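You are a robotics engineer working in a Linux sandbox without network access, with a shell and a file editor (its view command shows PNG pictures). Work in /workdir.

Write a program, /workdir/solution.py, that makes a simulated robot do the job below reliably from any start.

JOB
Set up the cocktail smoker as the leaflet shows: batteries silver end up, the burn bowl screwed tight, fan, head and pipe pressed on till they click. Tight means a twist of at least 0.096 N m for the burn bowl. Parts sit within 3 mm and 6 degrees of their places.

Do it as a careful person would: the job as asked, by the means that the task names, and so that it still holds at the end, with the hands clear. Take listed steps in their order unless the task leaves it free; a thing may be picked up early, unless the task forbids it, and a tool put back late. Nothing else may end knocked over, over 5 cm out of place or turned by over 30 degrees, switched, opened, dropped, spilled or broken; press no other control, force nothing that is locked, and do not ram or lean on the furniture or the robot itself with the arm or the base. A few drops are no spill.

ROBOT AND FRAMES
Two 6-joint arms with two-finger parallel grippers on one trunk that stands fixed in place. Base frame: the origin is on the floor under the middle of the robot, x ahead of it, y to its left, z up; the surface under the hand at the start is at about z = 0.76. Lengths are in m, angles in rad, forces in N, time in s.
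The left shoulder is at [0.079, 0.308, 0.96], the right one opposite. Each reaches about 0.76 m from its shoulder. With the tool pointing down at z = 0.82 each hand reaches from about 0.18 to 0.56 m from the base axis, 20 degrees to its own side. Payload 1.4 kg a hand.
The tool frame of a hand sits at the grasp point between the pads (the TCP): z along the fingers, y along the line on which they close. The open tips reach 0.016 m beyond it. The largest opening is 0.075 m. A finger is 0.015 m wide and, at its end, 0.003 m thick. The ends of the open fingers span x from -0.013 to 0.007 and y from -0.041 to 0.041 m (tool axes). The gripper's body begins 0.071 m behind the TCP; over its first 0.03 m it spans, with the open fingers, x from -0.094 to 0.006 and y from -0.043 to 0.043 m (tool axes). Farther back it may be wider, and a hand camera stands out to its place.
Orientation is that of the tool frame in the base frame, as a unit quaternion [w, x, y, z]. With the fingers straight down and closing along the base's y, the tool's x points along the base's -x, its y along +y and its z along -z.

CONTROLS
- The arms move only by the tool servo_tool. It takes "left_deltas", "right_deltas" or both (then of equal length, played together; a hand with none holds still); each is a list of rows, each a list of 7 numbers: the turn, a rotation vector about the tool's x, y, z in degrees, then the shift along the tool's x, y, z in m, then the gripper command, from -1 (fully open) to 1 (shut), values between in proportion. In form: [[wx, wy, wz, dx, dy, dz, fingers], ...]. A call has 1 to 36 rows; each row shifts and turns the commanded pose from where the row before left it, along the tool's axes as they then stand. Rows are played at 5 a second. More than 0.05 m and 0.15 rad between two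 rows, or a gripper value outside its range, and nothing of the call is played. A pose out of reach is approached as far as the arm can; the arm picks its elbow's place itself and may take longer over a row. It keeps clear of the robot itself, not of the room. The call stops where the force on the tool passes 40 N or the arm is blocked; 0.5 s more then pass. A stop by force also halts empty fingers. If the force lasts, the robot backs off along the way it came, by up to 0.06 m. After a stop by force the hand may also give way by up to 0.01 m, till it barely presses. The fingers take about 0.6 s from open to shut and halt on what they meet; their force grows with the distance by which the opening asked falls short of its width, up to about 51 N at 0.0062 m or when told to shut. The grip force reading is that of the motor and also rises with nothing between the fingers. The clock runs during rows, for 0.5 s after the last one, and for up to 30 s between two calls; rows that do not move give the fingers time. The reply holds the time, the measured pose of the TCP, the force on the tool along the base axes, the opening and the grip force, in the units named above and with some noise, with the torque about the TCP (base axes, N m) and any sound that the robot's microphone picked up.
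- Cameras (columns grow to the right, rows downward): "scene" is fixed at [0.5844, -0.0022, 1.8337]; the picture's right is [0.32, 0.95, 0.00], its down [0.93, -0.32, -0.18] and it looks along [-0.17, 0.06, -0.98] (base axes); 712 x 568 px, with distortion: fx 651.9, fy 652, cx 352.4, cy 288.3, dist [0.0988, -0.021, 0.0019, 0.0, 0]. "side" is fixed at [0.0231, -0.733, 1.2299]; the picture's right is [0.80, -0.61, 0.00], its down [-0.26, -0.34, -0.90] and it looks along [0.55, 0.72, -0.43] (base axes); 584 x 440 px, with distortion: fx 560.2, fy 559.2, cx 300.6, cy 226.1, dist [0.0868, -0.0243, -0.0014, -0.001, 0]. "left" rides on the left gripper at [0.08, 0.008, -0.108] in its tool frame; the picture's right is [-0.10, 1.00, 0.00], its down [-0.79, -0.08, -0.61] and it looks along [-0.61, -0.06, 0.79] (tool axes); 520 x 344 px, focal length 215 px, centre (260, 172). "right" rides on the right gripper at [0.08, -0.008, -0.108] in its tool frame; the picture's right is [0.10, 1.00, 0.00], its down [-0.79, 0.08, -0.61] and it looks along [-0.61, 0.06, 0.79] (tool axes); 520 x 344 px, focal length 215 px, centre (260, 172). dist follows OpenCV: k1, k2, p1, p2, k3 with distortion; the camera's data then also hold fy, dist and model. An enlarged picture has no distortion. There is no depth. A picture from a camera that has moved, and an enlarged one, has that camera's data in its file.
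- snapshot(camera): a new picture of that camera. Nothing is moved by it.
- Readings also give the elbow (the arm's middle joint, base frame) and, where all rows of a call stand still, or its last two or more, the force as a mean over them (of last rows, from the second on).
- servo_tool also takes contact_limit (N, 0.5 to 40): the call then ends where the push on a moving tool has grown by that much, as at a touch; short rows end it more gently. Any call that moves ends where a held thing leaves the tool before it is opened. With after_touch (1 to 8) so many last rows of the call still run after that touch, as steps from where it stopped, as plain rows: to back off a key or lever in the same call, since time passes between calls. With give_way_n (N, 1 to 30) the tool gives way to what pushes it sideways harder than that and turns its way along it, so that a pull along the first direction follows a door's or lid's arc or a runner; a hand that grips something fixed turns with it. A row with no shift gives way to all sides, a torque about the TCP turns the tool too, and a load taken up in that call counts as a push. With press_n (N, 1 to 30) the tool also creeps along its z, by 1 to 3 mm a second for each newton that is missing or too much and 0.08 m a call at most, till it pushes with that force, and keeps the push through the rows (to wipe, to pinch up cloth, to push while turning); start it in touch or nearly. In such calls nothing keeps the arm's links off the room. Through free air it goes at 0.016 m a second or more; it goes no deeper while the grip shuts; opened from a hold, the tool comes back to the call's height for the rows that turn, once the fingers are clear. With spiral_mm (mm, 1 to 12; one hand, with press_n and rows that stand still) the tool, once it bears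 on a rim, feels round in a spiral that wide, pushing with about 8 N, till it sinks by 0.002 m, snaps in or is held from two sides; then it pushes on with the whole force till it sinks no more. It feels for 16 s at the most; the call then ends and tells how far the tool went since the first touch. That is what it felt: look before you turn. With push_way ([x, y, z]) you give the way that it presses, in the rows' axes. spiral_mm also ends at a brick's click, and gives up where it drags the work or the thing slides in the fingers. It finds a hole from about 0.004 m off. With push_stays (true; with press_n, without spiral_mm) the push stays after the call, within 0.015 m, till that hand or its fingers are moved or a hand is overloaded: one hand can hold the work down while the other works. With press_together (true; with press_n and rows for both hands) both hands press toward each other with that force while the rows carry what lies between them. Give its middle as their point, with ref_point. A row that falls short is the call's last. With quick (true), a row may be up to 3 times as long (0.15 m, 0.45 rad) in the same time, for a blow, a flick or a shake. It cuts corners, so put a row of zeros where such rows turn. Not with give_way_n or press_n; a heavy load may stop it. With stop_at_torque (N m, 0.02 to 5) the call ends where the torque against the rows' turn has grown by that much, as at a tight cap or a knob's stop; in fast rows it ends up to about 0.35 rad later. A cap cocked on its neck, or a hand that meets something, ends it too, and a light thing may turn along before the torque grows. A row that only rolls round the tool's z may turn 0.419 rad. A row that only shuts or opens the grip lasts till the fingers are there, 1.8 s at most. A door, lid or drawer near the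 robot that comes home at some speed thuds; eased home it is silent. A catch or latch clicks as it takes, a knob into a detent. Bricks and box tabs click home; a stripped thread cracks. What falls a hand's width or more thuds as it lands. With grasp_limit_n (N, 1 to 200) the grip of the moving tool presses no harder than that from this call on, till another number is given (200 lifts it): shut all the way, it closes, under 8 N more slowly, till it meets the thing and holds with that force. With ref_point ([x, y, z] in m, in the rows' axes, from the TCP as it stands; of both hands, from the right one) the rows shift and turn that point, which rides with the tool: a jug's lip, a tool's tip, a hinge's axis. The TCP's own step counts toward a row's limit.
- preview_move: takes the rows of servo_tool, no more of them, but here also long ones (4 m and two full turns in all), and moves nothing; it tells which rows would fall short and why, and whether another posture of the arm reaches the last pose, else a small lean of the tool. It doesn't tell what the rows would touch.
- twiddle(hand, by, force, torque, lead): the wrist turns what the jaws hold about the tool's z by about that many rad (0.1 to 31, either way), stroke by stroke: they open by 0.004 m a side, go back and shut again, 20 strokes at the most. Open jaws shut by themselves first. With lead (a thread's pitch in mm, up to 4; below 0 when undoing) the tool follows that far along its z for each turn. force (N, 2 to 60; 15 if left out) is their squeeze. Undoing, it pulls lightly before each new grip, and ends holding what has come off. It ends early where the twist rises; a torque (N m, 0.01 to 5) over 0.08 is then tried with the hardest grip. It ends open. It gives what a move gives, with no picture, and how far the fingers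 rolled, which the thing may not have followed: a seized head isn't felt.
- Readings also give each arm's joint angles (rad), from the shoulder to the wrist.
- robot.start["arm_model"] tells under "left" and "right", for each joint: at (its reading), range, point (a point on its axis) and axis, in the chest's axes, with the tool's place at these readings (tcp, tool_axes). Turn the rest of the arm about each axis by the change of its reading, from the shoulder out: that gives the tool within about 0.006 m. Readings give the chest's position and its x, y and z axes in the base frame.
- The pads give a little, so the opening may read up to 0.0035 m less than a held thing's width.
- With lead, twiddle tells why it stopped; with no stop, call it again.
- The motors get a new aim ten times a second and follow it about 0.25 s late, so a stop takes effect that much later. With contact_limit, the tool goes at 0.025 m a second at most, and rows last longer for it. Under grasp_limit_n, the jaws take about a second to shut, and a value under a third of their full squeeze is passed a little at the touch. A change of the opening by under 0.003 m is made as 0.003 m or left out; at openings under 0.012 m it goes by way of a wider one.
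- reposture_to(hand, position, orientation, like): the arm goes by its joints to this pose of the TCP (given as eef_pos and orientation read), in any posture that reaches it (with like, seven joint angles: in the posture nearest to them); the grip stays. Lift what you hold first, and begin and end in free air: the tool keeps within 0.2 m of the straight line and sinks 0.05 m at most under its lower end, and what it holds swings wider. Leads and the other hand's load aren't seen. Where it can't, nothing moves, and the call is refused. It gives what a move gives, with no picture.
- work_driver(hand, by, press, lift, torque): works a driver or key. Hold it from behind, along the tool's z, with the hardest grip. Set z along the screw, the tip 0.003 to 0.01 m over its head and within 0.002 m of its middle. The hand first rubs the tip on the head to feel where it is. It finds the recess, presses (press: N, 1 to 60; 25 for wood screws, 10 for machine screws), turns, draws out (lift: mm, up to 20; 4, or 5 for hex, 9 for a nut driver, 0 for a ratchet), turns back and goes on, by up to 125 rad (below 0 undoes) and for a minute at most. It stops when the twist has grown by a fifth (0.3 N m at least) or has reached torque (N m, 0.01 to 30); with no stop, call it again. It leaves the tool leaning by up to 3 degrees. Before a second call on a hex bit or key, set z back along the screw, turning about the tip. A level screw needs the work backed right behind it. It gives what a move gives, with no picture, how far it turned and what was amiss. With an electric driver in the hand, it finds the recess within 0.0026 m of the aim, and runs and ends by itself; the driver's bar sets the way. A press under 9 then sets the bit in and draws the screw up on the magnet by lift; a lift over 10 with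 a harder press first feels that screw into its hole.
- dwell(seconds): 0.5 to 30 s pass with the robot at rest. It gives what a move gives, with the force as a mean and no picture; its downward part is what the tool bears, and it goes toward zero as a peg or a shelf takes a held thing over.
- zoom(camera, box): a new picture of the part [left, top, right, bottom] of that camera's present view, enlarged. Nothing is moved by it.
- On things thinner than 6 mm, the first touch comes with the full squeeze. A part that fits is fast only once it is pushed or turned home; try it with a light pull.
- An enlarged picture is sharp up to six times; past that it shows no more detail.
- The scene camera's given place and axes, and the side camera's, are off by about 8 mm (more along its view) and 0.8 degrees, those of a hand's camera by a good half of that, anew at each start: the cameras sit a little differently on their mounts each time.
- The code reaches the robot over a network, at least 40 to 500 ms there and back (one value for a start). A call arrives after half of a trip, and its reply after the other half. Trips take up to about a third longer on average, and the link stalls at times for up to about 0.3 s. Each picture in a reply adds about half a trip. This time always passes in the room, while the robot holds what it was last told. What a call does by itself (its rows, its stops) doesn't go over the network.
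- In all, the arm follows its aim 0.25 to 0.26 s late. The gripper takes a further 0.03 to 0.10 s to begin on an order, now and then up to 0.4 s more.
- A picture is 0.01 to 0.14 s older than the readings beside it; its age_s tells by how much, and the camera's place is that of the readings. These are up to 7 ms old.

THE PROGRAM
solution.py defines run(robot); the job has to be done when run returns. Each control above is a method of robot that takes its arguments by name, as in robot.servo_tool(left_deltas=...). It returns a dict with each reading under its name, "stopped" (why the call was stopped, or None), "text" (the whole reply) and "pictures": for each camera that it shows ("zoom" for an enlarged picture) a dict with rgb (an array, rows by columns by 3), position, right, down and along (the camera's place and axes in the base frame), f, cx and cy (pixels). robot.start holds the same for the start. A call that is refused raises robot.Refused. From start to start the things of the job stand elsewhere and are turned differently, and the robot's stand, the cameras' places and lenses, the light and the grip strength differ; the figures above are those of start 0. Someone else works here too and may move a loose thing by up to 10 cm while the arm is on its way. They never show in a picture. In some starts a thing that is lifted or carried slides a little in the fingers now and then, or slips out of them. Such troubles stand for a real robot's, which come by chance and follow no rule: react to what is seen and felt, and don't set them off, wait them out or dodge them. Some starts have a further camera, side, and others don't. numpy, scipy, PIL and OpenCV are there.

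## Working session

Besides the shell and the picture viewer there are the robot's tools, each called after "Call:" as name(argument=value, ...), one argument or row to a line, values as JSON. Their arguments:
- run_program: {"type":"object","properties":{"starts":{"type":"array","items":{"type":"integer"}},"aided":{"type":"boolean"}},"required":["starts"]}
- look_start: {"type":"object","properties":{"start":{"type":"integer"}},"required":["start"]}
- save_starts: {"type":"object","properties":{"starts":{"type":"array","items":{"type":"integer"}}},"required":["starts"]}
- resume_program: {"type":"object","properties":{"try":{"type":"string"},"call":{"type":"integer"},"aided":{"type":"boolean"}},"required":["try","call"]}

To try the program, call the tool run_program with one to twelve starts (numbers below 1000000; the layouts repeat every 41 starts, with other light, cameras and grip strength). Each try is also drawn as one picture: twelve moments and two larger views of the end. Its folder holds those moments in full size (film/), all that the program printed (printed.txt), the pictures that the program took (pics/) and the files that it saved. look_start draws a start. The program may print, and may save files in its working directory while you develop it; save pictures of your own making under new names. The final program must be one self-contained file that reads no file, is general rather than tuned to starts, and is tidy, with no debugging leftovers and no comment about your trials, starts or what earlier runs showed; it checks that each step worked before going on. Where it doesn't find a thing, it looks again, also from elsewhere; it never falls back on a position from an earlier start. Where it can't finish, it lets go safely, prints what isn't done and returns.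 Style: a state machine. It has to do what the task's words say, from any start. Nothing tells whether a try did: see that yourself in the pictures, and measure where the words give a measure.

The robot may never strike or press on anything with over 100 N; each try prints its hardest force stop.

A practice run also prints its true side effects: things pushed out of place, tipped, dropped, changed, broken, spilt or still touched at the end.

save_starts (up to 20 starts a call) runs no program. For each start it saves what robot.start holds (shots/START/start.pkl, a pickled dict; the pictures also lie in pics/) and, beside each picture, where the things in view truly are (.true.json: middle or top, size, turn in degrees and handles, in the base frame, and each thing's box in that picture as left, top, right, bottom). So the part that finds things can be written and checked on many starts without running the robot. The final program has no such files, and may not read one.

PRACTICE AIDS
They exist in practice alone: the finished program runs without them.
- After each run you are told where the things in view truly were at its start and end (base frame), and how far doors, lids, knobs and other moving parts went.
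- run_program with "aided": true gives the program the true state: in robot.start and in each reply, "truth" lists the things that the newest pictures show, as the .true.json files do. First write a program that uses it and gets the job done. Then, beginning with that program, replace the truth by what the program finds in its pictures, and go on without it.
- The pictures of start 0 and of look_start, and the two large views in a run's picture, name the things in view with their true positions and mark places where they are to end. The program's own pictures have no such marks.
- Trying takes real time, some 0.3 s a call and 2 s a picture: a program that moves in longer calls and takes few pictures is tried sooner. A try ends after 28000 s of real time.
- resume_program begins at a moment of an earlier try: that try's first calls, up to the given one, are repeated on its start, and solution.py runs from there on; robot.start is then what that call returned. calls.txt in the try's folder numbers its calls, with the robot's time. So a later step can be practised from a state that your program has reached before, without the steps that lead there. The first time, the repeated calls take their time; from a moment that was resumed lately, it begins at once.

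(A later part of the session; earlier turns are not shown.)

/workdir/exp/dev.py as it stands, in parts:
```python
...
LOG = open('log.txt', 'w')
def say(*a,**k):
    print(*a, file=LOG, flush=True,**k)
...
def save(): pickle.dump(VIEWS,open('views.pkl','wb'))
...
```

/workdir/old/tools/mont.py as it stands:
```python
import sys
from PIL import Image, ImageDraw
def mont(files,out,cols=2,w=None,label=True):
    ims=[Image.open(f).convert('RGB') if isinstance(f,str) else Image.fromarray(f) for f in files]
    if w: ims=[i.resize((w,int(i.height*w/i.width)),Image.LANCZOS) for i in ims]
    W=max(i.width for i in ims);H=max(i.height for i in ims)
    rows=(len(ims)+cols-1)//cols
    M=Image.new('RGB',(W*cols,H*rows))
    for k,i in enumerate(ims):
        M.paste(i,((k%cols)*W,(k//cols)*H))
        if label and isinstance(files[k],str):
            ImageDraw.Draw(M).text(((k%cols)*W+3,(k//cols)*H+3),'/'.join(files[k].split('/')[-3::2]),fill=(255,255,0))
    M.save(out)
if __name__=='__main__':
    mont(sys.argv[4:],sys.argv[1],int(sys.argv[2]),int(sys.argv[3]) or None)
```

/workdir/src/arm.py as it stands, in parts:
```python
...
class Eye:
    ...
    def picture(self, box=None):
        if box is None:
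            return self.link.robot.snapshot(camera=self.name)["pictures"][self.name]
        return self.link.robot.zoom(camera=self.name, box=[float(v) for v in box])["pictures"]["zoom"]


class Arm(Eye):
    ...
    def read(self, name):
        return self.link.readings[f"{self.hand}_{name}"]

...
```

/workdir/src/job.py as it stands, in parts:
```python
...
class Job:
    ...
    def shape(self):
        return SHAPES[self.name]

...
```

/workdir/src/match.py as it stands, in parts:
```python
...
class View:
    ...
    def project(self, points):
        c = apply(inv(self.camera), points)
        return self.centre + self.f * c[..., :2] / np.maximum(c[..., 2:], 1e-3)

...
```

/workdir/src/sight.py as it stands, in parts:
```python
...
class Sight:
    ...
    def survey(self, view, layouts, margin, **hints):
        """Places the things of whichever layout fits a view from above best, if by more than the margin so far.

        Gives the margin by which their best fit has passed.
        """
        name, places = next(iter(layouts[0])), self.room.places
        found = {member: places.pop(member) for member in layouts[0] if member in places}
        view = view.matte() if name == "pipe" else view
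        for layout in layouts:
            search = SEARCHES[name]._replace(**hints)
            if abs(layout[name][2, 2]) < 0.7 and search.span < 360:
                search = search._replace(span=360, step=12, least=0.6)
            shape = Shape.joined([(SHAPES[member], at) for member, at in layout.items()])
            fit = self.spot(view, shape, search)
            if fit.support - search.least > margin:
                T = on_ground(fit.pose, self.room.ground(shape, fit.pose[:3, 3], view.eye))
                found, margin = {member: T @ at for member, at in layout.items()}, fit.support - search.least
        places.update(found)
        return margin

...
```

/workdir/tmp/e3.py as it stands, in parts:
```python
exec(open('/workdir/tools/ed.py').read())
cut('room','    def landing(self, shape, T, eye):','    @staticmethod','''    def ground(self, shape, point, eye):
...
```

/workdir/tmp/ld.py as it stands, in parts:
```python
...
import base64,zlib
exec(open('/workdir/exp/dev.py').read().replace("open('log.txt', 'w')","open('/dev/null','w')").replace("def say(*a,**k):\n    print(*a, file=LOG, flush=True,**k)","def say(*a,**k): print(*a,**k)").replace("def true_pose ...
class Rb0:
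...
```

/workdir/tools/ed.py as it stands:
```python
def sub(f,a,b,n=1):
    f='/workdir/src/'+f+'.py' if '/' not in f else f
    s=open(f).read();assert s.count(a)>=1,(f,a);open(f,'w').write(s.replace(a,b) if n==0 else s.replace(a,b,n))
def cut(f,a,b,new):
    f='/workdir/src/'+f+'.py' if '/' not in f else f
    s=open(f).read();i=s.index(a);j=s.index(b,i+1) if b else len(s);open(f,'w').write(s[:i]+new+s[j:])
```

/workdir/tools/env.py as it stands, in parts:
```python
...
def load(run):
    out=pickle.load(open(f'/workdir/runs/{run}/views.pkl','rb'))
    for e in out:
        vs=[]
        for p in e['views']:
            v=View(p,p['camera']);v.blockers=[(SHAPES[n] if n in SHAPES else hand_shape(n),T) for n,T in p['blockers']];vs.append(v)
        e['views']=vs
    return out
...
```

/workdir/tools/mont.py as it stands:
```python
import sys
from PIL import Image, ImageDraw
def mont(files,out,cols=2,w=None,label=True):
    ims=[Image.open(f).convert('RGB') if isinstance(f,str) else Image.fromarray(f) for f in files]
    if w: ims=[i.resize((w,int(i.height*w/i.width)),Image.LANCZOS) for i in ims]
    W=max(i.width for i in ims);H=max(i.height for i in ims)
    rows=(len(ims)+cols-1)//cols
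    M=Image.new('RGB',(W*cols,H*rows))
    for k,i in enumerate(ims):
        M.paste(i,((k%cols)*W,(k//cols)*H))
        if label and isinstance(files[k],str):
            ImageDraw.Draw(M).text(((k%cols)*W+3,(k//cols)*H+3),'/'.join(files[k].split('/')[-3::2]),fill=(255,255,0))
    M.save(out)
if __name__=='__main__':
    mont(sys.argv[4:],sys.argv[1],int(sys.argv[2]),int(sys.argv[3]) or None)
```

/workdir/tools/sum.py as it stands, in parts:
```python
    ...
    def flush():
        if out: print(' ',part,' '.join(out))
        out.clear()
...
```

```bash
cd /workdir && cat src/match.py; cat exp/dev.py
```

```text
# ---------------------------------------------------------------- fitting edge models to pictures

Trace = namedtuple("Trace", "pixels normals slopes tints scale")
Fit = namedtuple("Fit", "pose cov support count misfit")


def camera_pose(picture):
    u, _, vt = np.linalg.svd(np.c_[picture["right"], picture["down"], picture["along"]])
    return pose(u @ vt, picture["position"])


class View:
    """A picture without distortion, the pose of its camera, and the shapes known to block it."""

    def __init__(self, picture, camera):
        self.rgb = picture["rgb"].astype(np.float32)
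        self.f, self.centre = picture["f"], np.array([picture["cx"], picture["cy"]]) - 0.5
        self.size = np.array(self.rgb.shape[1::-1])
        self.camera, self.blockers, self.maps = camera, [], {}

    @property
    def eye(self):
        return self.camera[:3, 3]

    def matte(self):
        """The same view with all brightness evened out, in which a glossy thing shows by its colour."""
        view, level = copy(self), np.log(self.rgb + 25)
        view.rgb, view.maps = 110 * np.exp(2 * (level - level.mean(2, keepdims=True))) - 25, {}
        return view

    def changes(self, earlier):
        """The same view, but 1 near the edges that have come or gone since an earlier view from this place, and else 0."""
        levels = [np.log(view.rgb + 25) for view in (self, earlier)]
        now, then = (cv2.GaussianBlur(level, (0, 0), 1.5) - cv2.GaussianBlur(level, (0, 0), 5) for level in levels)
        view, step = copy(self), np.abs(now - then).sum(2)
        least = 9 * np.median(step) + 0.4 * cv2.dilate(np.abs(then).sum(2), np.ones((5, 5)))
        view.rgb = np.dstack([cv2.dilate(np.float32(step > least), np.ones((25, 25)))] * 3)
        return view

    def project(self, points):
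        c = apply(inv(self.camera), points)
        return self.centre + self.f * c[..., :2] / np.maximum(c[..., 2:], 1e-3)

    def ray(self, pixel):
        return unit(self.camera[:3, :3] @ [*(pixel - self.centre) / self.f, 1])

    def inside(self, pixels, border=2):
        return ((pixels >= border) & (pixels <= self.size - 1 - border)).all(-1)

    def colours(self, pixels):
        flat = np.asarray(pixels, np.float32).reshape(len(pixels), -1, 2)
        got = cv2.remap(self.rgb, flat, None, cv2.INTER_LINEAR, borderMode=cv2.BORDER_REPLICATE)
        return got.reshape(*np.shape(pixels)[:-1], 3)

    def trace(self, shape, T, border=2, blocked=True):
        """Pixels and picture normals of the shape's visible edges, and how a twist of T shifts them."""
        points, normals, shows, tints = shape.outline(apply(inv(T), self.eye))
        C = inv(self.camera) @ T
        c = apply(C, points)
        pixels = self.centre + self.f * c[:, :2] / np.maximum(c[:, 2:], 1e-3)
        shows &= (c[:, 2] > 0.02) & self.inside(pixels, border)
        for blocker, B in self.blockers if blocked else ():
            if blocker not in shape.members:
                shows[shows] = ~blocker.hides(apply(inv(B), self.eye), apply(inv(B) @ T, points[shows]), 0.3 * MM)
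        points, normals, scale = points[shows], normals[shows], self.f / c[shows, 2]
        across = (normals @ C[:3, :3].T)[:, :2]
        slopes = np.c_[np.cross(points, normals), normals] * (scale / np.linalg.norm(across, axis=1))[:, None]
        return Trace(pixels[shows], unit(across), slopes, tints[shows], scale)

    def share(self, shape, T):
        """How much of the shape's outline is in the picture and not blocked."""
        return len(self.trace(shape, T).pixels) / (1 + len(self.trace(shape, T, -1000, blocked=False).pixels))

    def edges_near(self, trace, reach):
        """For each traced point, the offsets along its normal of the four best colour steps, and their weights."""
        steps = np.arange(-reach - 3, reach + 4)
        along = np.c_[-trace.normals[:, 1], trace.normals[:, 0]]
        line = trace.pixels[:, None] + steps[:, None] * trace.normals[:, None]
        colour = np.mean([self.colours(line + k * along[:, None]) for k in (-2, -1, 0, 1, 2)], 0)
        slope = ndimage.gaussian_filter1d(colour, 1.0, 1, order=1)
        contrast = slope / (ndimage.gaussian_filter1d(colour, 2.0, 1) + 25)
        size, weight = np.linalg.norm(slope, axis=2), np.linalg.norm(contrast, axis=2)
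        weight = weight ** 2 / (weight ** 2 + 0.04 ** 2) * (0.5 + 0.5 * weight / (weight + 0.15))
        weight *= np.where(dots(contrast, trace.tints[:, None]) > 0, 0.15, 1.0)
        a, b, c = size[:, 2:-4], size[:, 3:-3], size[:, 4:-2]
        weight = np.where((b > a) & (b >= c) & self.inside(line[:, 3:-3]), weight[:, 3:-3], 0)
        offset = steps[3:-3] + np.clip(0.5 * (a - c) / np.minimum(a - 2 * b + c, -1e-6), -0.5, 0.5)
        best = np.argsort(-weight, 1)[:, :4]
        return np.take_along_axis(offset, best, 1), np.take_along_axis(weight, best, 1)

    def responses(self, tint, shrink):
        """How well each place of the shrunk picture suits an edge of this tint, for each of 16 directions."""
        if (tint, shrink) not in self.maps:
            small = cv2.resize(self.rgb, None, fx=1 / shrink, fy=1 / shrink, interpolation=cv2.INTER_AREA)
            small = np.log(cv2.GaussianBlur(small, (0, 0), 0.7) + 25)
            gx, gy = (cv2.Sobel(small, cv2.CV_32F, *d) / 8 for d in ((1, 0), (0, 1)))
            if any(tint):
                gx, gy = (-(g @ np.float32(unit(tint)))[..., None] for g in (gx, gy))
            total = (gx ** 2 + gy ** 2).sum(2)
            strength, maps = np.sqrt(total) / (np.sqrt(total) + 0.04), []
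            for a in np.arange(16) * np.pi / 8:
                g = np.float32(np.cos(a)) * gx + np.float32(np.sin(a)) * gy
                power = ((np.maximum(g, 0) if any(tint) else g) ** 2).sum(2)
                fit = cv2.dilate((power / (total + 1e-9)) ** 3 * strength, np.ones((3, 3), np.uint8))
                maps.append(np.uint8(255 * cv2.GaussianBlur(fit, (0, 0), 1.0)))
            self.maps[tint, shrink] = np.array(maps)
        return self.maps[tint, shrink]


def sweep(view, shape, poses, reach, grain, best=4, grounded=None):
    """The best few distinct poses among those given, each slid by up to reach across the picture in steps of grain.

    They swing round the camera; or, given a function that sets a pose on its ground or refuses it, they slide level.
    """
    found, level = [], grounded is not None
    if not poses:
        return found
    scale = view.f / max(np.median([apply(inv(view.camera), T[:3, 3])[2] for T in poses]), 0.05)
    shrink = max(int(round(grain * scale)), 1)
    n = int(reach * scale / shrink) + 1
    for T in poses:
        trace = view.trace(shape, T, -n * shrink, blocked=len(poses) < 30)
        if len(trace.pixels) < 12:
            continue
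        cells = np.round((trace.pixels + 0.5) / shrink - 0.5).astype(int)
        bins = np.round(np.arctan2(trace.normals[:, 1], trace.normals[:, 0]) * 8 / np.pi).astype(int) % 16
        score = np.zeros((2 * n + 1, 2 * n + 1), np.int32)
        for (u, v), b, tint in zip(cells.tolist(), bins, trace.tints.tolist()):
            top, left = max(n - v, 0), max(n - u, 0)
            part = view.responses(tuple(tint), shrink)[b, v - n + top:max(v + n + 1, 0), u - n + left:max(u + n + 1, 0)]
            score[top:top + part.shape[0], left:left + part.shape[1]] += part
        middle = apply(T, shape.middle)
        pixel = view.project(middle) if level else trace.pixels.mean(0)
        for _ in range(2):
            v, u = np.unravel_index(score.argmax(), score.shape)
            ray = view.ray(pixel + shrink * np.array([u - n, v - n]))
            if not level:
                found.append((score[v, u] / len(bins), turned(T, rot(np.cross(view.ray(pixel), ray)), view.eye)))
            elif ray[2] < -0.05:
                found.append((score[v, u] / len(bins), moved(T, view.eye + ray * (middle - view.eye)[2] / ray[2] - middle)))
            score[max(v - 4, 0):v + 5, max(u - 4, 0):u + 5] = 0
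    tried, kept = [], []
    for _, T in sorted(found, key=lambda x: -x[0]):
        if len(kept) < best and all(gap(T, K)[0] > 3 * grain or gap(T, K)[1] > 0.2 for K in tried):
            S = grounded(T) if level else T
            if S is not None:
                tried.append(T)
                kept.append(S)
    return kept


def refine(views, shape, T, cov, reach, prior=None, rounds=3):
    """Pulls the pose T onto the edges in the views, within reach, under a prior pose of covariance cov."""
    prior, stiffness = T if prior is None else prior, np.linalg.inv(cov)
    for k in range(rounds):
        found = []
        for view in views:
            trace = view.trace(shape, T)
            if len(trace.pixels):
                span = max(reach * np.median(trace.scale) / 2 ** k, 3.0)
                offset, weight = view.edges_near(trace, int(min(span * 1.3, 45)) + 1)
                found.append((trace.slopes, offset, weight, np.full((len(offset), 1), span / 2)))
        if sum(len(f[0]) for f in found) < 12:
            return Fit(T, cov, 0.0, 0, 0.0)
        slopes, offsets, weights, widths = map(np.concatenate, zip(*found))
        drift, x = untwist(inv(prior) @ T), np.zeros(6)
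        for step in range(12):
            width = np.maximum(widths * 0.85 ** step, 0.8)
            likely = weights * np.exp(-0.5 * ((offsets - (slopes @ x)[:, None]) / width) ** 2)
            share = likely / (likely.sum(1, keepdims=True) + 0.08) / (2 * width) ** 2
            info = slopes.T @ (slopes * share.sum(1, keepdims=True))
            x = np.linalg.solve(info + stiffness, slopes.T @ (share * offsets).sum(1) - stiffness @ drift)
        T = T @ twist(x)
    support = (np.minimum(weights * 2, 1) * np.exp(-0.5 * ((offsets - (slopes @ x)[:, None]) / 1.2) ** 2)).max(1)
    drift = untwist(inv(prior) @ T)
    return Fit(T, np.linalg.inv(info + stiffness), support.mean(), len(support), np.sqrt(drift @ stiffness @ drift))


def best_fit(fits):
    return max(fits, key=lambda fit: fit.support, default=Fit(np.eye(4), np.eye(6), 0.0, 0, 0.0))


def mosaic(tiles):
    """One picture from enlarged parts of the same camera's view."""
    f = np.mean([tile["f"] for tile in tiles])
    spans = np.array([[(np.array(corner) - [t["cx"], t["cy"]]) * f / t["f"] for corner in ((0, 0), t["rgb"].shape[1::-1])]
                      for t in tiles])
    centre = -spans[:, 0].min(0)
    size = tuple(int(v) for v in spans[:, 1].max(0) + centre)
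    rgb = np.zeros((size[1], size[0], 3), np.uint8)
    for tile, span in zip(tiles, spans):
        k = f / tile["f"]
        warp = np.c_[k * np.eye(2), span[0] + centre + (k - 1) / 2]
        cv2.warpAffine(tile["rgb"], warp, size, rgb, cv2.INTER_LINEAR, cv2.BORDER_TRANSPARENT)
    return {"rgb": rgb, "f": f, "cx": centre[0], "cy": centre[1]}


import pickle, time, traceback
np.set_printoptions(precision=2, suppress=True, linewidth=200)
LOG = open('log.txt', 'w')
def say(*a,**k):
    print(*a, file=LOG, flush=True,**k)
NAMES={'oak pellet':'pellet','rocks glass':'glass','ice ball':'ice','smoke dome':'dome','fan wheel':'fan','smoker head':'head','burn bowl':'bowl','smoke pipe':'pipe','ice mould':'mould','smoker board':'board'}
def true_poses(truth):
    out={};nb=0
    for t in truth or []:
        n=NAMES.get(t['name'])
        if t['name']=='battery': n=('first battery','second battery')[nb];nb+=1
        if n is None or 'centre' not in t: continue
        out[n]=pose(rz(np.radians(t['yaw'])),[*t['centre'][:2],t['foot_top_z'][0]])
    return out
def fmt(x): return '[%.1f %.1f %.1f deg | %.1f %.1f %.1f mm]'%(*np.degrees(x[:3]),*(x[3:]*1e3))
def spy(cls,name,after):
    f=getattr(cls,name)
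    def g(*a,**k):
        r=f(*a,**k);after(r,*a,**k);return r
    setattr(cls,name,g)
spy(Sight,'fit_board',lambda r,s,arm,reach:(r.support<.6 or VERBOSE or reach>.1) and say('  board',arm.hand,reach,'%.2f'%r.support,r.count,fmt(untwist(inv(s.room.places['board'])@r.pose)),'sd',np.sqrt(np.diag(r.cov)[3:])*1e3))
spy(Sight,'fit_fingers',lambda r,s,arm,v:say('  fingers',arm.hand,'%.2f'%r.support,r.count,fmt(untwist(arm.given_mount@r.pose)),'sd',fmt(np.sqrt(np.diag(r.cov)))))
VIEWS=[]
def keep(tag,views,**k):
    VIEWS.append(dict(tag=tag,views=[dict(rgb=np.uint8(v.rgb.clip(0,255)),f=v.f,cx=v.centre[0]+.5,cy=v.centre[1]+.5,camera=v.camera.copy(),blockers=[(next((n for n,x in SHAPES.items() if x is s),None) or round(2*s.bulk[0][:,1].min()),T) for s,T in v.blockers]) for v in views],**k))
def save(): pickle.dump(VIEWS,open('views.pkl','wb'))
VERBOSE=0
J=None
def on_locate(r,s,views,name,T,*a):
    T=T[0]
    keep(name+' '+STATE,views,fits=[(name,r.pose)])
    say('  locate',name,'%.2f'%r.support,r.count,'moved',fmt(untwist(inv(T)@r.pose)),*(('goal',fmt(untwist(inv(J.goal)@r.pose))) if STATE not in('approach','hand_over') else ()),len(views))
spy(Sight,'locate',on_locate)
def on_play(r,a,aims,**k):
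    R=a.link.readings
    known=('stops so far','t:','left_','right_','left joints allow','right joints allow','chest','truth')
    extra=[l for l in R['text'].splitlines() if not l.startswith(known)]
    if extra or not r: say('   !!',a.hand,R['stopped'],extra)
    if J and J.todo and J.part.base in J.places:
        print(a.link.robot.calls,STATE,a.hand,len(aims),'part',fmt(untwist(inv(J.goal)@a.tool@a.hold)) if a.load else '','lag',((np.array(aims[-1])+a.offsets-a.joints)*1e3).round(),'way',a.way.astype(int),'sag',(a.sag*1e3).round(),'F',a.read('force'),'M',a.read('moment'),'w %.1f'%a.width,file=TRACE,flush=True)
    if STATE in LOUD and J and a is J.arm:
        P=inv(J.goal)@a.tool@a.hold
        say('    play',fmt(untwist(P)),'F',np.array(R.get(a.hand+'_mean force',a.read('force'))),'M',a.read('moment'),'w %.1f'%a.width)
LOUD=('insert','press','screw');TRACE=open('log.txt'.replace('log','trace'),'w') if LOG.name!='/dev/null' else LOG
spy(Arm,'play',on_play)
spy(Arm,'settle',lambda r,a,T,point=np.zeros(3),within=0:say('  settle',r,(apply(a.tool,point)-apply(T,point))*1e3))
spy(Arm,'grip',lambda r,a,*x:say('  grip',x,'%.1f'%a.width,a.read('grip_force')))
def ht(T): return '-' if T is None else '(%.0f %.0f)'%(np.degrees(np.arctan2(T[1,2],T[0,2])),np.degrees(np.arccos(-T[2,2])))
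def on_plan(p,*a): say('  plan',p.arm and (p.arm.hand,'%.1f'%p.cost,ht(p.pick),ht(p.put)),p.taker and ('relay',p.grip[:3,3]*1e3,ht(p.meeting@p.grip)))
spy(Planner,'best',on_plan)
spy(Sight,'spot',lambda r,s,view,shape,search:say('  spot',search[:4],'%.2f'%r.support,r.count,r.pose[:3,3]*1e3,'%.0f'%np.degrees(yaw_of(r.pose))))
spy(Sight,'overview',lambda r,s,eye,n:(setattr(r,'blockers',list(s.room.bodies().values())),keep('overview '+eye.name,[r],fits=[],places=dict(s.room.places))))
spy(Sight,'register',lambda r,s,v:say('  register',r,fmt(untwist(inv(s.scene.mount)@v.camera))))
spy(Job,'set_board',lambda r,j,B:say('  set board',B[:3,3]*1e3,'%.1f'%np.degrees(yaw_of(B))))
def only(j):
    if ONLY:
        keepers=[n for n in PARTS if n in ONLY or n not in j.untouched]
        for n in list(PARTS):
            if n not in keepers: del PARTS[n]
        j.todo=[n for n in ONLY]
spy(Job,'calibrate',lambda r,j:only(j))
STATE=''
def wrap_state(n):
    f=getattr(Job,n)
    def g(j):
        global STATE,J
        STATE,J=n,j
        if n in CKPT: checkpoint(j,n)
        if time.time()-T0>5000 and n=='find': raise RuntimeError('too long')
        if n!='choose': say('==',n,j.todo[:1],'t',j.link.readings['t'],'real %.0f'%(time.time()-T0),'call',j.link.robot.calls)
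        return f(j)
    setattr(Job,n,g)
for st in State:
    if hasattr(Job,st.name.lower()): wrap_state(st.name.lower())
T0=time.time()
_run=run
CKPT=('approach','press','carry','hand_over','find','poke','lost','finish','check','put_down')
RESUME=None;ONLY=None
class Proxy:
    def __init__(s,robot): s.robot,s.start,s.calls,s.Refused=robot,robot.start,0,robot.Refused
    def __getattr__(s,n):
        def f(**k):
            s.calls+=1
            return getattr(s.robot,n)(**k)
        return f
def plain(x,j):
    if isinstance(x,Counter): return ('@cnt',{k.name:v for k,v in x.items()})
    if isinstance(x,Arm): return ('@arm',x.hand)
    if isinstance(x,tuple) and hasattr(x,'_fields'): return ('@nt',type(x).__name__,[plain(v,j) for v in x])
    return x
def unplain(x,j):
    if isinstance(x,tuple) and len(x) and isinstance(x[0],str):
        if x[0]=='@cnt': return Counter({State[k]:v for k,v in x[1].items()})
        if x[0]=='@arm': return j.arms[x[1]]
        if x[0]=='@nt': return globals()[x[1]](*[unplain(v,j) for v in x[2]])
    return x
def checkpoint(j,n):
    start={k:v for k,v in j.link.robot.start.items() if k!='pictures'}
    start['pictures']={c:{k:(v.shape if k=='rgb' else v) for k,v in p.items()} for c,p in j.link.robot.start['pictures'].items()}
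    pickle.dump(dict(state=n,heard=j.link.heard,calls=j.link.robot.calls,start=start,readings={k:v for k,v in j.link.readings.items() if k!='pictures'},
      arms={h:{k:v for k,v in a.__dict__.items() if k!='link'} for h,a in j.arms.items()},places=j.places,scene=j.sight.scene.mount,
      job={k:plain(v,j) for k,v in j.__dict__.items() if k not in('link','arms','room','sight','places')}),open('ck_%d.pkl'%j.link.robot.calls,'wb'))
def resumed(robot):
    import base64,zlib
    c=pickle.loads(zlib.decompress(base64.b64decode(RESUME)))
    for p in c['start']['pictures'].values(): p['rgb']=np.zeros(p['rgb'],np.uint8)
    robot.start,robot.calls=c['start'],c['calls']
    j=Job(robot);j.link.readings=c['readings']
    for h,a in j.arms.items(): a.__dict__.update(c['arms'][h])
    j.places.update(c['places']);j.sight.scene.mount=c['scene']
    if 'head' not in c['job']['todo'] and 'head' not in c['job']['untouched']: j.sight.landmark=HEADED_BOARD
    for a in j.arms.values(): a.bare=getattr(a,'bare',a.sag);a.aimed=c['arms'][a.hand].get('aimed',ik(a.hand,a.command))
    j.__dict__.update({k:unplain(v,j) for k,v in c['job'].items() if k!='clicked'});j.link.heard=c.get('heard','')
    Sight.unchanged=lambda *a:False
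    return j,State[c['state'].upper()]
def main(robot):
    if RESUME:
        j,state=resumed(robot)
        only(j)
        for n in list(PARTS):
            if n not in j.todo and n in j.untouched: del PARTS[n]
        j.visits[state]-=1;j.run(state)
    else:
        j=Job(robot)
        j.run()
def run(robot):
    try: main(Proxy(robot))
    except Exception: say(traceback.format_exc());raise
    finally:
        save()
        if J and 'board' in J.places: say('end',*(n+fmt(untwist(inv(J.places['board'])@T)) for n,T in J.places.items() if n in PARTS and n not in J.todo),'board',J.places.get('board',np.eye(4))[:3,3]*1e3,sep='\n  ')
```

```bash
cd /workdir && ls -la runs/051_start129 runs/051_start129/pics | head -70; free -m; cat tmp/s2.py; cat tools/ckload.py
```

```text
runs/051_start129:
total 1648
drwxr-xr-x   4 agent agent    4096 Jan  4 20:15 .
drwxr-xr-x 164 agent agent    4096 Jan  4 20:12 ..
-rw-r--r--   1 agent agent    1199 Jan  1  1970 calls.txt
-rw-r--r--   1 agent agent    8081 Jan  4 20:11 ck_0.pkl
-rw-r--r--   1 agent agent   10442 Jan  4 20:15 ck_64.pkl
drwxr-xr-x   2 agent agent    4096 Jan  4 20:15 film
-rw-r--r--   1 agent agent 1514684 Jan  1  1970 film.png
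-rw-r--r--   1 agent agent    1429 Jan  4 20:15 log.txt
drwxr-xr-x   2 agent agent    4096 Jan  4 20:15 pics
-rw-r--r--   1 agent agent       0 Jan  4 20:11 printed.txt
-rw-r--r--   1 agent agent  120822 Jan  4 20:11 solution.py
-rw-r--r--   1 agent agent    1899 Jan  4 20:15 trace.txt

runs/051_start129/pics:
total 19808
drwxr-xr-x 2 agent agent   4096 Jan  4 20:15 .
drwxr-xr-x 4 agent agent   4096 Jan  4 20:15 ..
-rw-r--r-- 1 agent agent    200 Jan  1  1970 000_left.json
-rw-r--r-- 1 agent agent 248371 Jan  1  1970 000_left.png
-rw-r--r-- 1 agent agent    199 Jan  1  1970 000_right.json
-rw-r--r-- 1 agent agent 257490 Jan  1  1970 000_right.png
-rw-r--r-- 1 agent agent    271 Jan  1  1970 000_scene.json
-rw-r--r-- 1 agent agent 518437 Jan  1  1970 000_scene.png
-rw-r--r-- 1 agent agent    277 Jan  1  1970 000_side.json
-rw-r--r-- 1 agent agent 424175 Jan  1  1970 000_side.png
-rw-r--r-- 1 agent agent    199 Jan  1  1970 004_zoom.json
-rw-r--r-- 1 agent agent 411284 Jan  1  1970 004_zoom.png
-rw-r--r-- 1 agent agent    198 Jan  1  1970 005_zoom.json
-rw-r--r-- 1 agent agent 441129 Jan  1  1970 005_zoom.png
-rw-r--r-- 1 agent agent    199 Jan  1  1970 006_zoom.json
-rw-r--r-- 1 agent agent 477553 Jan  1  1970 006_zoom.png
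-rw-r--r-- 1 agent agent    198 Jan  1  1970 007_zoom.json
-rw-r--r-- 1 agent agent 503484 Jan  1  1970 007_zoom.png
-rw-r--r-- 1 agent agent    198 Jan  1  1970 008_zoom.json
-rw-r--r-- 1 agent agent 494210 Jan  1  1970 008_zoom.png
-rw-r--r-- 1 agent agent    199 Jan  1  1970 009_zoom.json
-rw-r--r-- 1 agent agent 404090 Jan  1  1970 009_zoom.png
-rw-r--r-- 1 agent agent    199 Jan  1  1970 010_zoom.json
-rw-r--r-- 1 agent agent 467176 Jan  1  1970 010_zoom.png
-rw-r--r-- 1 agent agent    198 Jan  1  1970 011_zoom.json
-rw-r--r-- 1 agent agent 471598 Jan  1  1970 011_zoom.png
-rw-r--r-- 1 agent agent    200 Jan  1  1970 012_zoom.json
-rw-r--r-- 1 agent agent 446703 Jan  1  1970 012_zoom.png
-rw-r--r-- 1 agent agent    197 Jan  1  1970 015_left.json
-rw-r--r-- 1 agent agent 266550 Jan  1  1970 015_left.png
-rw-r--r-- 1 agent agent    197 Jan  1  1970 016_zoom.json
-rw-r--r-- 1 agent agent 220970 Jan  1  1970 016_zoom.png
-rw-r--r-- 1 agent agent    197 Jan  1  1970 017_zoom.json
-rw-r--r-- 1 agent agent 213142 Jan  1  1970 017_zoom.png
-rw-r--r-- 1 agent agent    197 Jan  1  1970 018_zoom.json
-rw-r--r-- 1 agent agent 234724 Jan  1  1970 018_zoom.png
-rw-r--r-- 1 agent agent    196 Jan  1  1970 020_left.json
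-rw-r--r-- 1 agent agent 242585 Jan  1  1970 020_left.png
-rw-r--r-- 1 agent agent    197 Jan  1  1970 021_zoom.json
-rw-r--r-- 1 agent agent 214883 Jan  1  1970 021_zoom.png
-rw-r--r-- 1 agent agent    198 Jan  1  1970 022_zoom.json
-rw-r--r-- 1 agent agent 198771 Jan  1  1970 022_zoom.png
-rw-r--r-- 1 agent agent    197 Jan  1  1970 024_zoom.json
-rw-r--r-- 1 agent agent 215380 Jan  1  1970 024_zoom.png
-rw-r--r-- 1 agent agent    198 Jan  1  1970 026_left.json
-rw-r--r-- 1 agent agent 273131 Jan  1  1970 026_left.png
-rw-r--r-- 1 agent agent    199 Jan  1  1970 027_zoom.json
-rw-r--r-- 1 agent agent 217997 Jan  1  1970 027_zoom.png
-rw-r--r-- 1 agent agent    198 Jan  1  1970 028_zoom.json
-rw-r--r-- 1 agent agent 219437 Jan  1  1970 028_zoom.png
-rw-r--r-- 1 agent agent    198 Jan  1  1970 029_zoom.json
-rw-r--r-- 1 agent agent 235377 Jan  1  1970 029_zoom.png
-rw-r--r-- 1 agent agent    196 Jan  1  1970 032_left.json
               total        used        free      shared  buff/cache   available
Mem:            3984         345        3652          13         220        3639
Swap:              0           0           0
exec(open('/workdir/tools/ckload.py').read())
import glob
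from multiprocessing import Pool
def one(run):
    calls=sorted(int(f.split('_')[-1][:-4]) for f in glob.glob(f'/workdir/runs/{run}/ck_*.pkl'))
    for c in calls:
        if pickle.load(open(f'/workdir/runs/{run}/ck_{c}.pkl','rb'))['state']=='approach': break
    j=ckload(run,c);old=dict(j.places);E=load(run);O=[]
    for e in E:
        if not e['tag'].startswith('overview'): break
        O.append(e)
    for n in set(j.places)-{'board','leaflet'}: del j.places[n]
    j.doubts={}
    for a in j.arms.values(): put(j,a,parkq(a))
    used=[0]
    def ov(first):
        for e in O[1:]:
            used[0]+=1;yield e['views'][0]
    j.sight.overviews=ov;j.find()
    return run,used[0],len(O)-1,j.doubts,' '.join('%s %s'%(n[:5],'%.0f'%(gap(old[n],j.places[n])[0]*1e3) if n in j.places else 'NONE') for n in old if n in ('rack','stand','head','fan','bowl','mould','dome','glass'))
cv2.setNumThreads(1)
with Pool(2) as p:
    for r in p.imap(one,['043_start%d'%k for k in range(90,102)]): print(*r)
exec(open('/workdir/tools/env.py').read())
class Fake:
    class Refused(Exception): pass
def ckload(run,call):
    c=pickle.load(open(f'/workdir/runs/{run}/ck_{call}.pkl','rb'))
    for p in c['start']['pictures'].values(): p['rgb']=np.zeros(p['rgb'],np.uint8)
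    r=Fake();r.start=c['start'];j=Job(r);j.link.readings=c['readings']
    def un(x):
        if isinstance(x,tuple) and len(x) and isinstance(x[0],str):
            if x[0]=='@cnt': return Counter({State[k]:v for k,v in x[1].items()})
            if x[0]=='@arm': return j.arms[x[1]]
            if x[0]=='@nt': return globals()[x[1]](*[un(v) for v in x[2]])
        return x
    for h,a in j.arms.items(): a.__dict__.update(c['arms'][h])
    j.places.update(c['places']);j.sight.scene.mount=c['scene']
    j.__dict__.update({k:un(v) for k,v in c['job'].items() if k!='clicked'})
    if 'head' not in j.todo: j.sight.landmark=HEADED_BOARD
    return j
def put(j,arm,q,width=None):
    T=fk(arm.hand,q-arm.offsets);x,y,z,w=Rotation.from_matrix(T[:3,:3]).as_quat()
    j.link.readings[arm.hand+'_eef_pos']=T[:3,3];j.link.readings[arm.hand+'_orientation']=[w,x,y,z]
    if width is not None: j.link.readings[arm.hand+'_grip_width']=width*MM;arm.opening=width
def fmt(x): return '[%.1f %.1f %.1f | %.1f %.1f %.1f]'%(*np.degrees(x[:3]),*(x[3:]*1e3))
def ht(T): return '-' if T is None else '(%.0f %.0f)'%(np.degrees(np.arctan2(T[1,2],T[0,2])),np.degrees(np.arccos(-T[2,2])))
def segs(hand,q):
    T,p,_=chain(hand,q)
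    return dict(upper=(p[1],p[2]),fore=(p[2],p[3]),wrist=(p[3],p[4]),motor=(p[4],apply(T,[-.044,0,-.08])),cam=(apply(T,[.09,0,-.12]),apply(T,[0,0,-.12])),fing=(apply(T,[-.044,0,-.08]),T[:3,3]))
def sdist(a,b):
    A=np.linspace(*a,15);B=np.linspace(*b,15);return np.linalg.norm(A[:,None]-B,axis=2).min()
def near(a,qa,b,qb,n=3):
    A,B=segs(a,qa),segs(b,qb)
    return ' '.join('%d %s-%s'%x for x in sorted((round(sdist(A[i],B[k])*1e3),i,k) for i in A for k in B if not(i==k=='fing'))[:n])
def parkq(a):
    spot=np.array([.2,.44*SIDE[a.hand],1.08]);return ik(a.hand,pose(tool_axes(bearing(a.hand,spot),.55),spot))
```

```bash
cd /workdir && for s in 123 124 125 126 127 128 129 130 131 132 133 134; do echo "$s $(ls -la runs/051_start$s/views.pkl 2>/dev/null | awk '{print $5}') $(grep '^== find' runs/051_start$s/log.txt | awk '{print $NF}' | tr '\n' ' ') $(python -c "
import glob
from PIL import Image
f=sorted(glob.glob('runs/051_start$s/pics/*.png'))
print([(x.split('/')[-1],Image.open(x).size) for x in f[:6]][2:])")"; done
```

```text
123 96129360 0 64  [('000_scene.png', (712, 568)), ('000_side.png', (584, 440)), ('004_zoom.png', (712, 571)), ('005_zoom.png', (712, 571))]
124 83111924 0 64  [('000_scene.png', (712, 568)), ('000_side.png', (584, 440)), ('004_zoom.png', (712, 571)), ('005_zoom.png', (712, 571))]
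125 98174429 0 64  [('000_scene.png', (712, 568)), ('000_side.png', (584, 440)), ('004_zoom.png', (712, 571)), ('005_zoom.png', (712, 571))]
126 107164545 0 64 690  [('000_scene.png', (712, 568)), ('000_side.png', (584, 440)), ('004_zoom.png', (712, 571)), ('005_zoom.png', (712, 571))]
127  0 64 506  [('000_scene.png', (712, 568)), ('000_side.png', (584, 440)), ('004_zoom.png', (712, 571)), ('005_zoom.png', (712, 571))]
128 85375222 0 64  [('000_scene.png', (712, 568)), ('000_side.png', (584, 440)), ('004_zoom.png', (712, 571)), ('005_zoom.png', (712, 571))]
129  0 64  [('000_scene.png', (712, 568)), ('000_side.png', (584, 440)), ('004_zoom.png', (712, 571)), ('005_zoom.png', (712, 571))]
130 81059622 0 64  [('000_scene.png', (712, 568)), ('000_side.png', (584, 440)), ('004_zoom.png', (712, 571)), ('005_zoom.png', (712, 571))]
131  0 64  [('000_scene.png', (712, 568)), ('000_side.png', (584, 440)), ('004_zoom.png', (712, 571)), ('005_zoom.png', (712, 571))]
132  0 64  [('000_scene.png', (712, 568)), ('000_side.png', (584, 440)), ('004_zoom.png', (712, 571)), ('005_zoom.png', (712, 571))]
133 101669837 0 64  [('000_scene.png', (712, 568)), ('000_side.png', (584, 440)), ('004_zoom.png', (712, 571)), ('005_zoom.png', (712, 571))]
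134 87725281 0 64  [('000_scene.png', (712, 568)), ('000_side.png', (584, 440)), ('004_zoom.png', (712, 571)), ('005_zoom.png', (712, 571))]
```

```bash
cd /workdir && grep -n "\.rgb\|colours(\|\.changes\|outset\|\.maps\|lru_cache" src/*.py; cat tmp/s1.py; python -c "import numpy,cv2;print(numpy.__version__,cv2.__version__)"; df -h /workdir | tail -1; ls runs/*/views.pkl | wc -l
```

```text
src/head.py:12:from functools import cached_property, lru_cache
src/match.py:18:        self.rgb = picture["rgb"].astype(np.float32)
src/match.py:20:        self.size = np.array(self.rgb.shape[1::-1])
src/match.py:21:        self.camera, self.blockers, self.maps = camera, [], {}
src/match.py:29:        view, level = copy(self), np.log(self.rgb + 25)
src/match.py:30:        view.rgb, view.maps = 110 * np.exp(2 * (level - level.mean(2, keepdims=True))) - 25, {}
src/match.py:35:        levels = [np.log(view.rgb + 25) for view in (self, earlier)]
src/match.py:39:        view.rgb = np.dstack([cv2.dilate(np.float32(step > least), np.ones((25, 25)))] * 3)
src/match.py:52:    def colours(self, pixels):
src/match.py:54:        got = cv2.remap(self.rgb, flat, None, cv2.INTER_LINEAR, borderMode=cv2.BORDER_REPLICATE)
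src/match.py:81:        colour = np.mean([self.colours(line + k * along[:, None]) for k in (-2, -1, 0, 1, 2)], 0)
src/match.py:95:        if (tint, shrink) not in self.maps:
src/match.py:96:            small = cv2.resize(self.rgb, None, fx=1 / shrink, fy=1 / shrink, interpolation=cv2.INTER_AREA)
src/match.py:108:            self.maps[tint, shrink] = np.array(maps)
src/match.py:109:        return self.maps[tint, shrink]
src/room.py:20:@lru_cache(None)
src/sight.py:27:        self.sightings, self.fingers, self.boards, self.outset, self.changes = [], {}, {}, None, None
src/sight.py:63:        self.outset = self.outset or view
src/sight.py:64:        self.changes = view.changes(self.outset)
src/sight.py:73:        """Tells whether the scene camera has a good sight of where a shape would be, and all looks there as at the outset."""
src/sight.py:74:        self.changes.blockers = list(self.room.standing().values())
src/sight.py:75:        return self.changes.share(shape, T) > 0.6 and self.changes.colours(self.changes.trace(shape, T).pixels).mean() < 0.5
src/things.py:220:@lru_cache(None)
exec(open('/workdir/tools/env.py').read())
from multiprocessing import Pool
CASES=[('049_start102','glass',(540,130),(3,4,5,6)),('045_start61','first battery',(554,-103),(3,4)),('045_start61','second battery',(545,-116),(8,10)),('045_start61','fan',(489,-120),(13,14)),
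('045_start61','head',(517,-83),(23,24)),('045_start63','head',(466,-196),(11,12)),('045_start62','head',(526,-50),(36,37,39)),('045_start63','glass',(562,66),(20,21,22,23)),
('045_start61','glass',(535,199),(32,33)),('045_start61','dome',(529,115),(36,37,38)),('045_start62','dome',(500,266),(46,47,48)),('045_start62','first battery',(568,-23),(3,6,7)),('045_start62','fan',(497,-60),(31,32,33)),
('045_start63','first battery',(542,-180),(3,4)),('045_start63','second battery',(523,-271),(5,6)),('045_start63','fan',(523,-182),(7,8,9))]
def one(c):
    run,name,last,idx=c;out=[];ims=[]
    O=[e for e in load(run) if e['tag'].startswith('overview')]
    for i in idx:
        t=time.time()
        v=O[i]['views'][0];room=Room({});room.places=dict(O[i]['places']);room.places.pop(name,None)
        S=Sight.__new__(Sight);S.room=room;res=[];spot=S.spot
        sc=[e for e in O[:i+1] if 'scene' in e['tag']];S.changes=sc[-1]['views'][0].changes(sc[0]['views'][0])
        def sp(*a):
            f=spot(*a);res.append('%.2f(%.0f)'%(f.support,np.degrees(np.arccos(min(f.pose[2,2],1)))));return f
        S.spot=sp
        m=S.survey(v,[{name:r} for r in (UPRIGHT,*TUMBLED.get(name,()))],0,last=shift(*last,800))
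        P=room.places.get(name)
        px=[] if P is None else S.changes.trace(SHAPES[name],P).pixels
        out.append('%s %s %d %s %s margin %.2f %s ch %.2f all %.2f %.0fs'%(run[-2:],name,i,O[i]['tag'][9:],' '.join(res),m,'' if P is None else (P[:3,3]*1e3).round(),S.changes.colours(px).mean() if len(px) else -1,S.changes.rgb.mean(),time.time()-t))
        if P is not None:
            im=draw(v,[(SHAPES[name],P,(255,0,255))],[0],190);cv2.putText(im,'%s/%d'%(run[-2:],i),(3,14),0,.5,(255,255,0),1);ims.append(im)
    return out,ims
cv2.setNumThreads(1)
with Pool(os.cpu_count()) as p: R=p.map(one,CASES,1)
for o,_ in R: print(*o,sep='\n')
mont([i for _,m in R for i in m],'tmp/a.png',8)
2.3.5 4.12.0
/dev/vda        252G   28G   55G  34% /
118
```

```bash
cd /workdir && python tools/sum.py 051_start123 051_start124 051_start125 051_start126 051_start127 051_start128 051_start130 051_start133 051_start134 | grep -E "^#|FIND@[1-9][0-9][0-9]|LOST|POKE|BACK|SWAP|PUT|RECEN|MOVED|unsettled|B:|c align.*c align|i .*align" | cut -c1-420
```

```text
# 051_start123
  'second battery' t199 a@138 (right 5.2 (2 30) (18 30))  0.80 0.85 g c align unsettled x4 0.81/2(0.6 0.2 40.5) i 0.84/2(-0.4 4.2 33.8) align x3 0.83/2(-0.2 -0.7 40.0) i p r check 0.73/2(0.2 0.5 -0.2)
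  'head' t362 a@283 (right 4.5 (27 30) (28 30))  0.87 0.86 0.85 g c align x3 0.67/2(-0.3 0.8 14.0) i 0.64/2(0.3 0.2 4.5) p r check 0.71/2(0.4 -0.1 0.4) POKE@347 !['heard: snap'] check 0.76/2(0.3 -0.1 -1.4)
  'glass' t787 a@541 (left 2.7 (-0 25) (-22 25))  0.89 0.91 g c align unsettled x3 0.67/2(0.3 -0.3 13.2) i r check 0.73/2(-0.2 -0.7 -0.3)
  'dome' t922 a@643 (left 3.8 (0 40) (-21 40))  0.83 0.83 g c align unsettled MOVED[0.8 -0.2 1.0|0.5 4.3 0.3] x5 0.66/2(1.3 -1.1 13.3) i r check 0.66/2(1.6 -0.9 0.3)
   t1156 FINISH@788 B:
# 051_start124
  'pellet' t793 a@408 (right 4.2 (-11 30) (25 30))  0.94 0.94 g c align MOVED[-0.0 -0.1 0.5|2.1 2.5 5.1] x3 0.92/2(-0.2 0.3 20.4) i p r check 0.94/2(-0.5 -0.0 0.2)
  'pipe' t1156 a@612 (right 14.1 (-10 60) (-4 50)) (relay ([19.   -3.83 78.71]) (-53 77)) 0.81 0.73 0.83 g hand_over 0.74 0.74 c align MOVED[0.2 4.0 3.6|-2.5 -4.7 -0.3] x3 0.71/2(-0.0 -0.1 25.1) i p !['heard: snap'] r check 0.74/2(-0.4 0.3 0.0)
   t1332 FINISH@689 B:
# 051_start125
  'fan' t225 a@179 (right 4.3 (35 30) (24 30))  0.92 0.80 g c align x3 0.69/2(-0.8 -0.4 16.5) i 0.73/2(-2.2 2.1 8.9) align x2 0.69/2(-0.2 0.2 17.6) i 0.71/2(-0.5 1.9 8.5) align x3 0.70/2(0.9 -0.5 15.2) i 0.69/2(-0.6 1.2 7.7) c align x3 0.67/2(0.6 1.1 15.8) i 0.68/2(0.8 1.7 8.2) align x3 0.66/2(-0.7 -0.1 14.8) i p !['heard: snap'] r check 0.82/2(-0.1 -0.2 -1.3)
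  'dome' t915 a@695 (left 2.0 (0 20) (-16 20))  0.88 0.88 g c align unsettled x4 0.74/2(-0.7 0.7 14.6) i r check 0.74/2(-0.2 -1.1 -0.2)
   t1127 FINISH@831 B:
# 051_start126
  'glass' t695 a@489 (left 2.7 (0 25) (-22 25))  0.87 0.86 g c align x3 0.68/2(-0.3 -0.2 13.7) i 0.69/2(1.3 4.3 4.9) align MOVED[0.0 -4.4 -0.5|5.5 -0.1 -1.8] MOVED[0.2 0.1 0.7|-4.6 -0.2 1.6] x3 0.66/2(-0.4 0.1 16.4) i r check 0.70/2(-0.0 -0.3 -0.2)
  'pipe' t902 a@662 (right 11.2 (-4 52) (-1 50)) (relay ([19.   -3.83 78.71]) (-60 50)) 0.84 0.84 0.91 g hand_over 0.41 hand_over 0.46 PUT_DOWN@680 a@686 (left 11.0 (30 40) (21 42)) (relay ([36.02 -1.77 77.61]) (26 53)) 0.48 0.08 LOST@690 FIND@690 a@700 (left 11.5 (-40 40) (-1 50)) (relay ([35.   -3.83 78.71]) (75 69)) 0.83 0.82 0.72 g hand_over 0.79 0.82 c align x4 0.81/2(0.6 -0.8 24.2) i 0.79/2(-1.2 -0.8 13.6) p !s
   t1152 FINISH@790 B:
# 051_start127
  'second battery' t240 a@149 (right 5.4 (22 30) (20 30))  0.88 0.87 g c align x3 0.78/2(-0.2 -0.9 37.2) i 0.79/2(0.8 -0.2 30.0) align x2 0.84/2(-0.7 -0.2 39.9) i p r check 0.74/2(0.7 -0.1 -0.4)
  'glass' t865 a@495 (left 1.9 (0 15) (-20 15))  0.86 0.86 g LOST@505 FIND@506
# 051_start128
  'first battery' t0 FIND@0 calibrate FIND@64 a@93 (right 4.3 (11 25) (35 25))  0.76 0.78 g c align MOVED[-4.0 -2.0 0.6|-0.4 -3.5 -0.0] x3 0.77/2(0.4 -0.4 38.9) i p r check 0.78/2(0.2 0.1 -0.4)
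  'pellet' t696 a@416 (right 3.3 (-9 20) (25 20))  0.91 0.91 g c align MOVED[0.8 -0.2 0.3|-1.0 -1.1 4.1] x3 0.80/2(-0.1 0.6 19.7) i p r check 0.86/2(0.6 -0.3 0.1)
   t1138 FINISH@686 B:
# 051_start130
  'head' t459 a@257 (right 5.2 (31 35) (33 35))  0.75 0.74 0.74 g c align x4 0.73/2(0.7 -0.1 12.8) i p r check 0.74/2(0.3 0.0 0.2) POKE@325 !['heard: snap'] check 0.79/2(0.3 -0.1 -0.9)
  'pipe' t1196 a@642 (right 11.0 (-1 52) (3 50)) (relay ([19.   -3.83 78.71]) (-60 50)) 0.88 0.85 0.85 g hand_over 0.82 0.81 c align MOVED[-0.9 2.2 1.7|0.6 -4.9 -0.5] x2 0.77/2(-0.6 -0.1 24.8) i p !['heard: snap'] r check 0.72/2(-1.1 -0.8 0.1)
   t1335 FINISH@707 B:
# 051_start133
  'fan' t314 a@209 (right 4.3 (27 30) (34 30))  0.88 0.83 g c align x2 0.69/2(0.3 -0.6 16.7) i 0.67/2(-1.4 0.9 7.9) align x2 0.69/2(0.5 0.1 17.6) i 0.68/2(-1.6 1.4 8.2) align x2 0.68/2(-0.3 -1.0 17.4) i 0.67/2(-1.7 0.2 7.9) c align x2 0.68/2(1.1 0.4 18.3) i 0.67/2(1.1 1.3 8.2) align x2 0.68/2(-0.9 -0.2 15.7) i p !['heard: snap'] r check 0.81/2(-0.1 -0.1 -1.3)
   t1219 FINISH@791 B:
# 051_start134
  'bowl' t370 a@304 (right 2.0 (-10 20) (25 20))  0.87 0.83 g c align MOVED[-0.0 1.7 -0.1|-1.1 -0.7 4.2] x3 0.65/2(-0.3 0.1 17.0) i thread 0.72/2(0.1 0.6 3.0) sssssssss T T T r check 0.66/2(-1.3 1.1 -1.0)
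  'pellet' t586 a@411 (right 3.7 (5 25) (26 25))  0.89 0.89 g c align MOVED[0.7 -0.4 -0.2|0.1 1.2 4.7] x3 0.76/2(-0.1 -0.2 19.2) i p r check 0.79/2(0.5 -0.1 -0.3)
  'ice' t706 a@506 (left 3.1 (-10 25) (-24 25))  0.90 0.97 g c align MOVED[-1.4 -6.7 0.0|4.4 1.4 0.3] x2 0.88/2(0.6 -0.9 7.2) i r check 0.67/2(-4.0 3.0 -39.0)
  'dome' t749 a@545 (left 3.3 (0 35) (-24 35))  0.79 0.79 g c align unsettled x4 0.67/2(-0.3 0.2 14.4) i r check 0.70/2(-0.6 -1.2 -0.1)
   t942 FINISH@670 B:
```

```bash
cd /workdir && python - <<'E'
exec(open('tools/ed.py').read())
sub('match','''        self.rgb = picture["rgb"].astype(np.float32)
        self.f, self.centre = picture["f"], np.array([picture["cx"], picture["cy"]]) - 0.5
''','''        self.rgb, self.f, self.centre = picture["rgb"], picture["f"], np.array([picture["cx"], picture["cy"]]) - 0.5
''')
cut('match','    def matte(self):','    def project(self','''    @property
    def detail(self):
        """The fine detail of the picture at half its size, whatever the light."""
        level = self.levels(2)
        return level - cv2.GaussianBlur(level, (0, 0), 2.4)

    def levels(self, shrink):
        small = cv2.resize(self.rgb, None, fx=1 / shrink, fy=1 / shrink, interpolation=cv2.INTER_AREA)
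        return np.log(cv2.GaussianBlur(np.float32(small), (0, 0), 0.7) + 25)

    def recoloured(self, rgb):
        view = copy(self)
        view.rgb, view.maps = rgb, {}
        return view

    def matte(self):
        """The same view with all brightness evened out, in which a glossy thing shows by its colour."""
        rows = (np.log(np.float32(row) + 25) for row in self.rgb)
        return self.recoloured(np.array([np.int16(110 * np.exp(2 * (row - row.mean(1, keepdims=True))) - 25) for row in rows]))

    def changes(self, earlier):
        """The same view, but 1 near the edges that differ from the detail of an earlier view from this place, and else 0."""
        step = np.abs(self.detail - earlier).sum(2)
        least = 9 * np.median(step) + 0.4 * cv2.dilate(np.abs(earlier).sum(2), np.ones((3, 3)))
        return self.recoloured(cv2.resize(cv2.dilate(np.uint8(step > least), np.ones((13, 13))), self.size))

''')
sub('match','return got.reshape(*np.shape(pixels)[:-1], 3)','return np.float32(got).reshape(*np.shape(pixels)[:-1], -1)')
cut('match','            small = cv2.resize(self.rgb, None, fx=1 / shrink, fy=1 / shrink, interpolation=cv2.INTER_AREA)\n            small = np.log','            gx, gy = (cv2.Sobel','            level = self.levels(shrink)\n')
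sub('match','cv2.Sobel(small,','cv2.Sobel(level,')
sub('sight','''        self.outset = self.outset or view
''','''        if self.outset is None:
            self.outset = view.detail
''')
sub('sight','''        view = view.matte() if name == "pipe" else view
''','''        view = view.matte() if name == "pipe" else view
        view.maps.clear()
''')
sub('/workdir/exp/dev.py','''VIEWS=[]
def keep(tag,views,**k):
    VIEWS.append(dict(''','''class Views:
    f=open('views.pkl' if LOG.name!='/dev/null' else LOG.name,'wb')
    def append(s,e): pickle.dump([e],s.f);s.f.flush()
VIEWS=Views()
def keep(tag,views,**k):
    VIEWS.append(dict(''')
sub('/workdir/exp/dev.py',"def save(): pickle.dump(VIEWS,open('views.pkl','wb'))","def save():\n    import resource;say('peak MB',resource.getrusage(resource.RUSAGE_SELF).ru_maxrss>>10,'cpu',time.process_time())")
sub('/workdir/tools/env.py',"""    out=pickle.load(open(f'/workdir/runs/{run}/views.pkl','rb'))
""","""    out=[];f=open(f'/workdir/runs/{run}/views.pkl','rb')
    while f.peek(1): out+=pickle.load(f)
""")
sub('/workdir/tmp/s1.py',".changes(sc[0]['views'][0])",".changes(sc[0]['views'][0].detail)")
E
python tmp/mem.py | cut -c1-150; awk 'length>130' src/*.py
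```

```text
import VmRSS 100 VmHWM 100
loaded VmRSS 121 VmHWM 121
overview (1659, 2076, 3) VmRSS 163 VmHWM 163 0.1
survey VmRSS 187 VmHWM 261 9.1 [(((-1.0, -0.8, -0.6), 3), 5), (((0.0, 0.0, 0.0), 3), 5)]
after VmRSS 156 VmHWM 261
overview (1659, 2076, 3) VmRSS 165 VmHWM 261 0.0
survey VmRSS 190 VmHWM 266 9.7 [(((-1.0, -0.8, -0.6), 3), 5), (((0.0, 0.0, 0.0), 3), 5)]
after VmRSS 156 VmHWM 266
overview (1659, 2076, 3) VmRSS 175 VmHWM 266 0.0
survey VmRSS 187 VmHWM 266 9.5 [(((-1.0, -0.8, -0.6), 3), 5), (((0.0, 0.0, 0.0), 3), 5)]
after VmRSS 156 VmHWM 266
```

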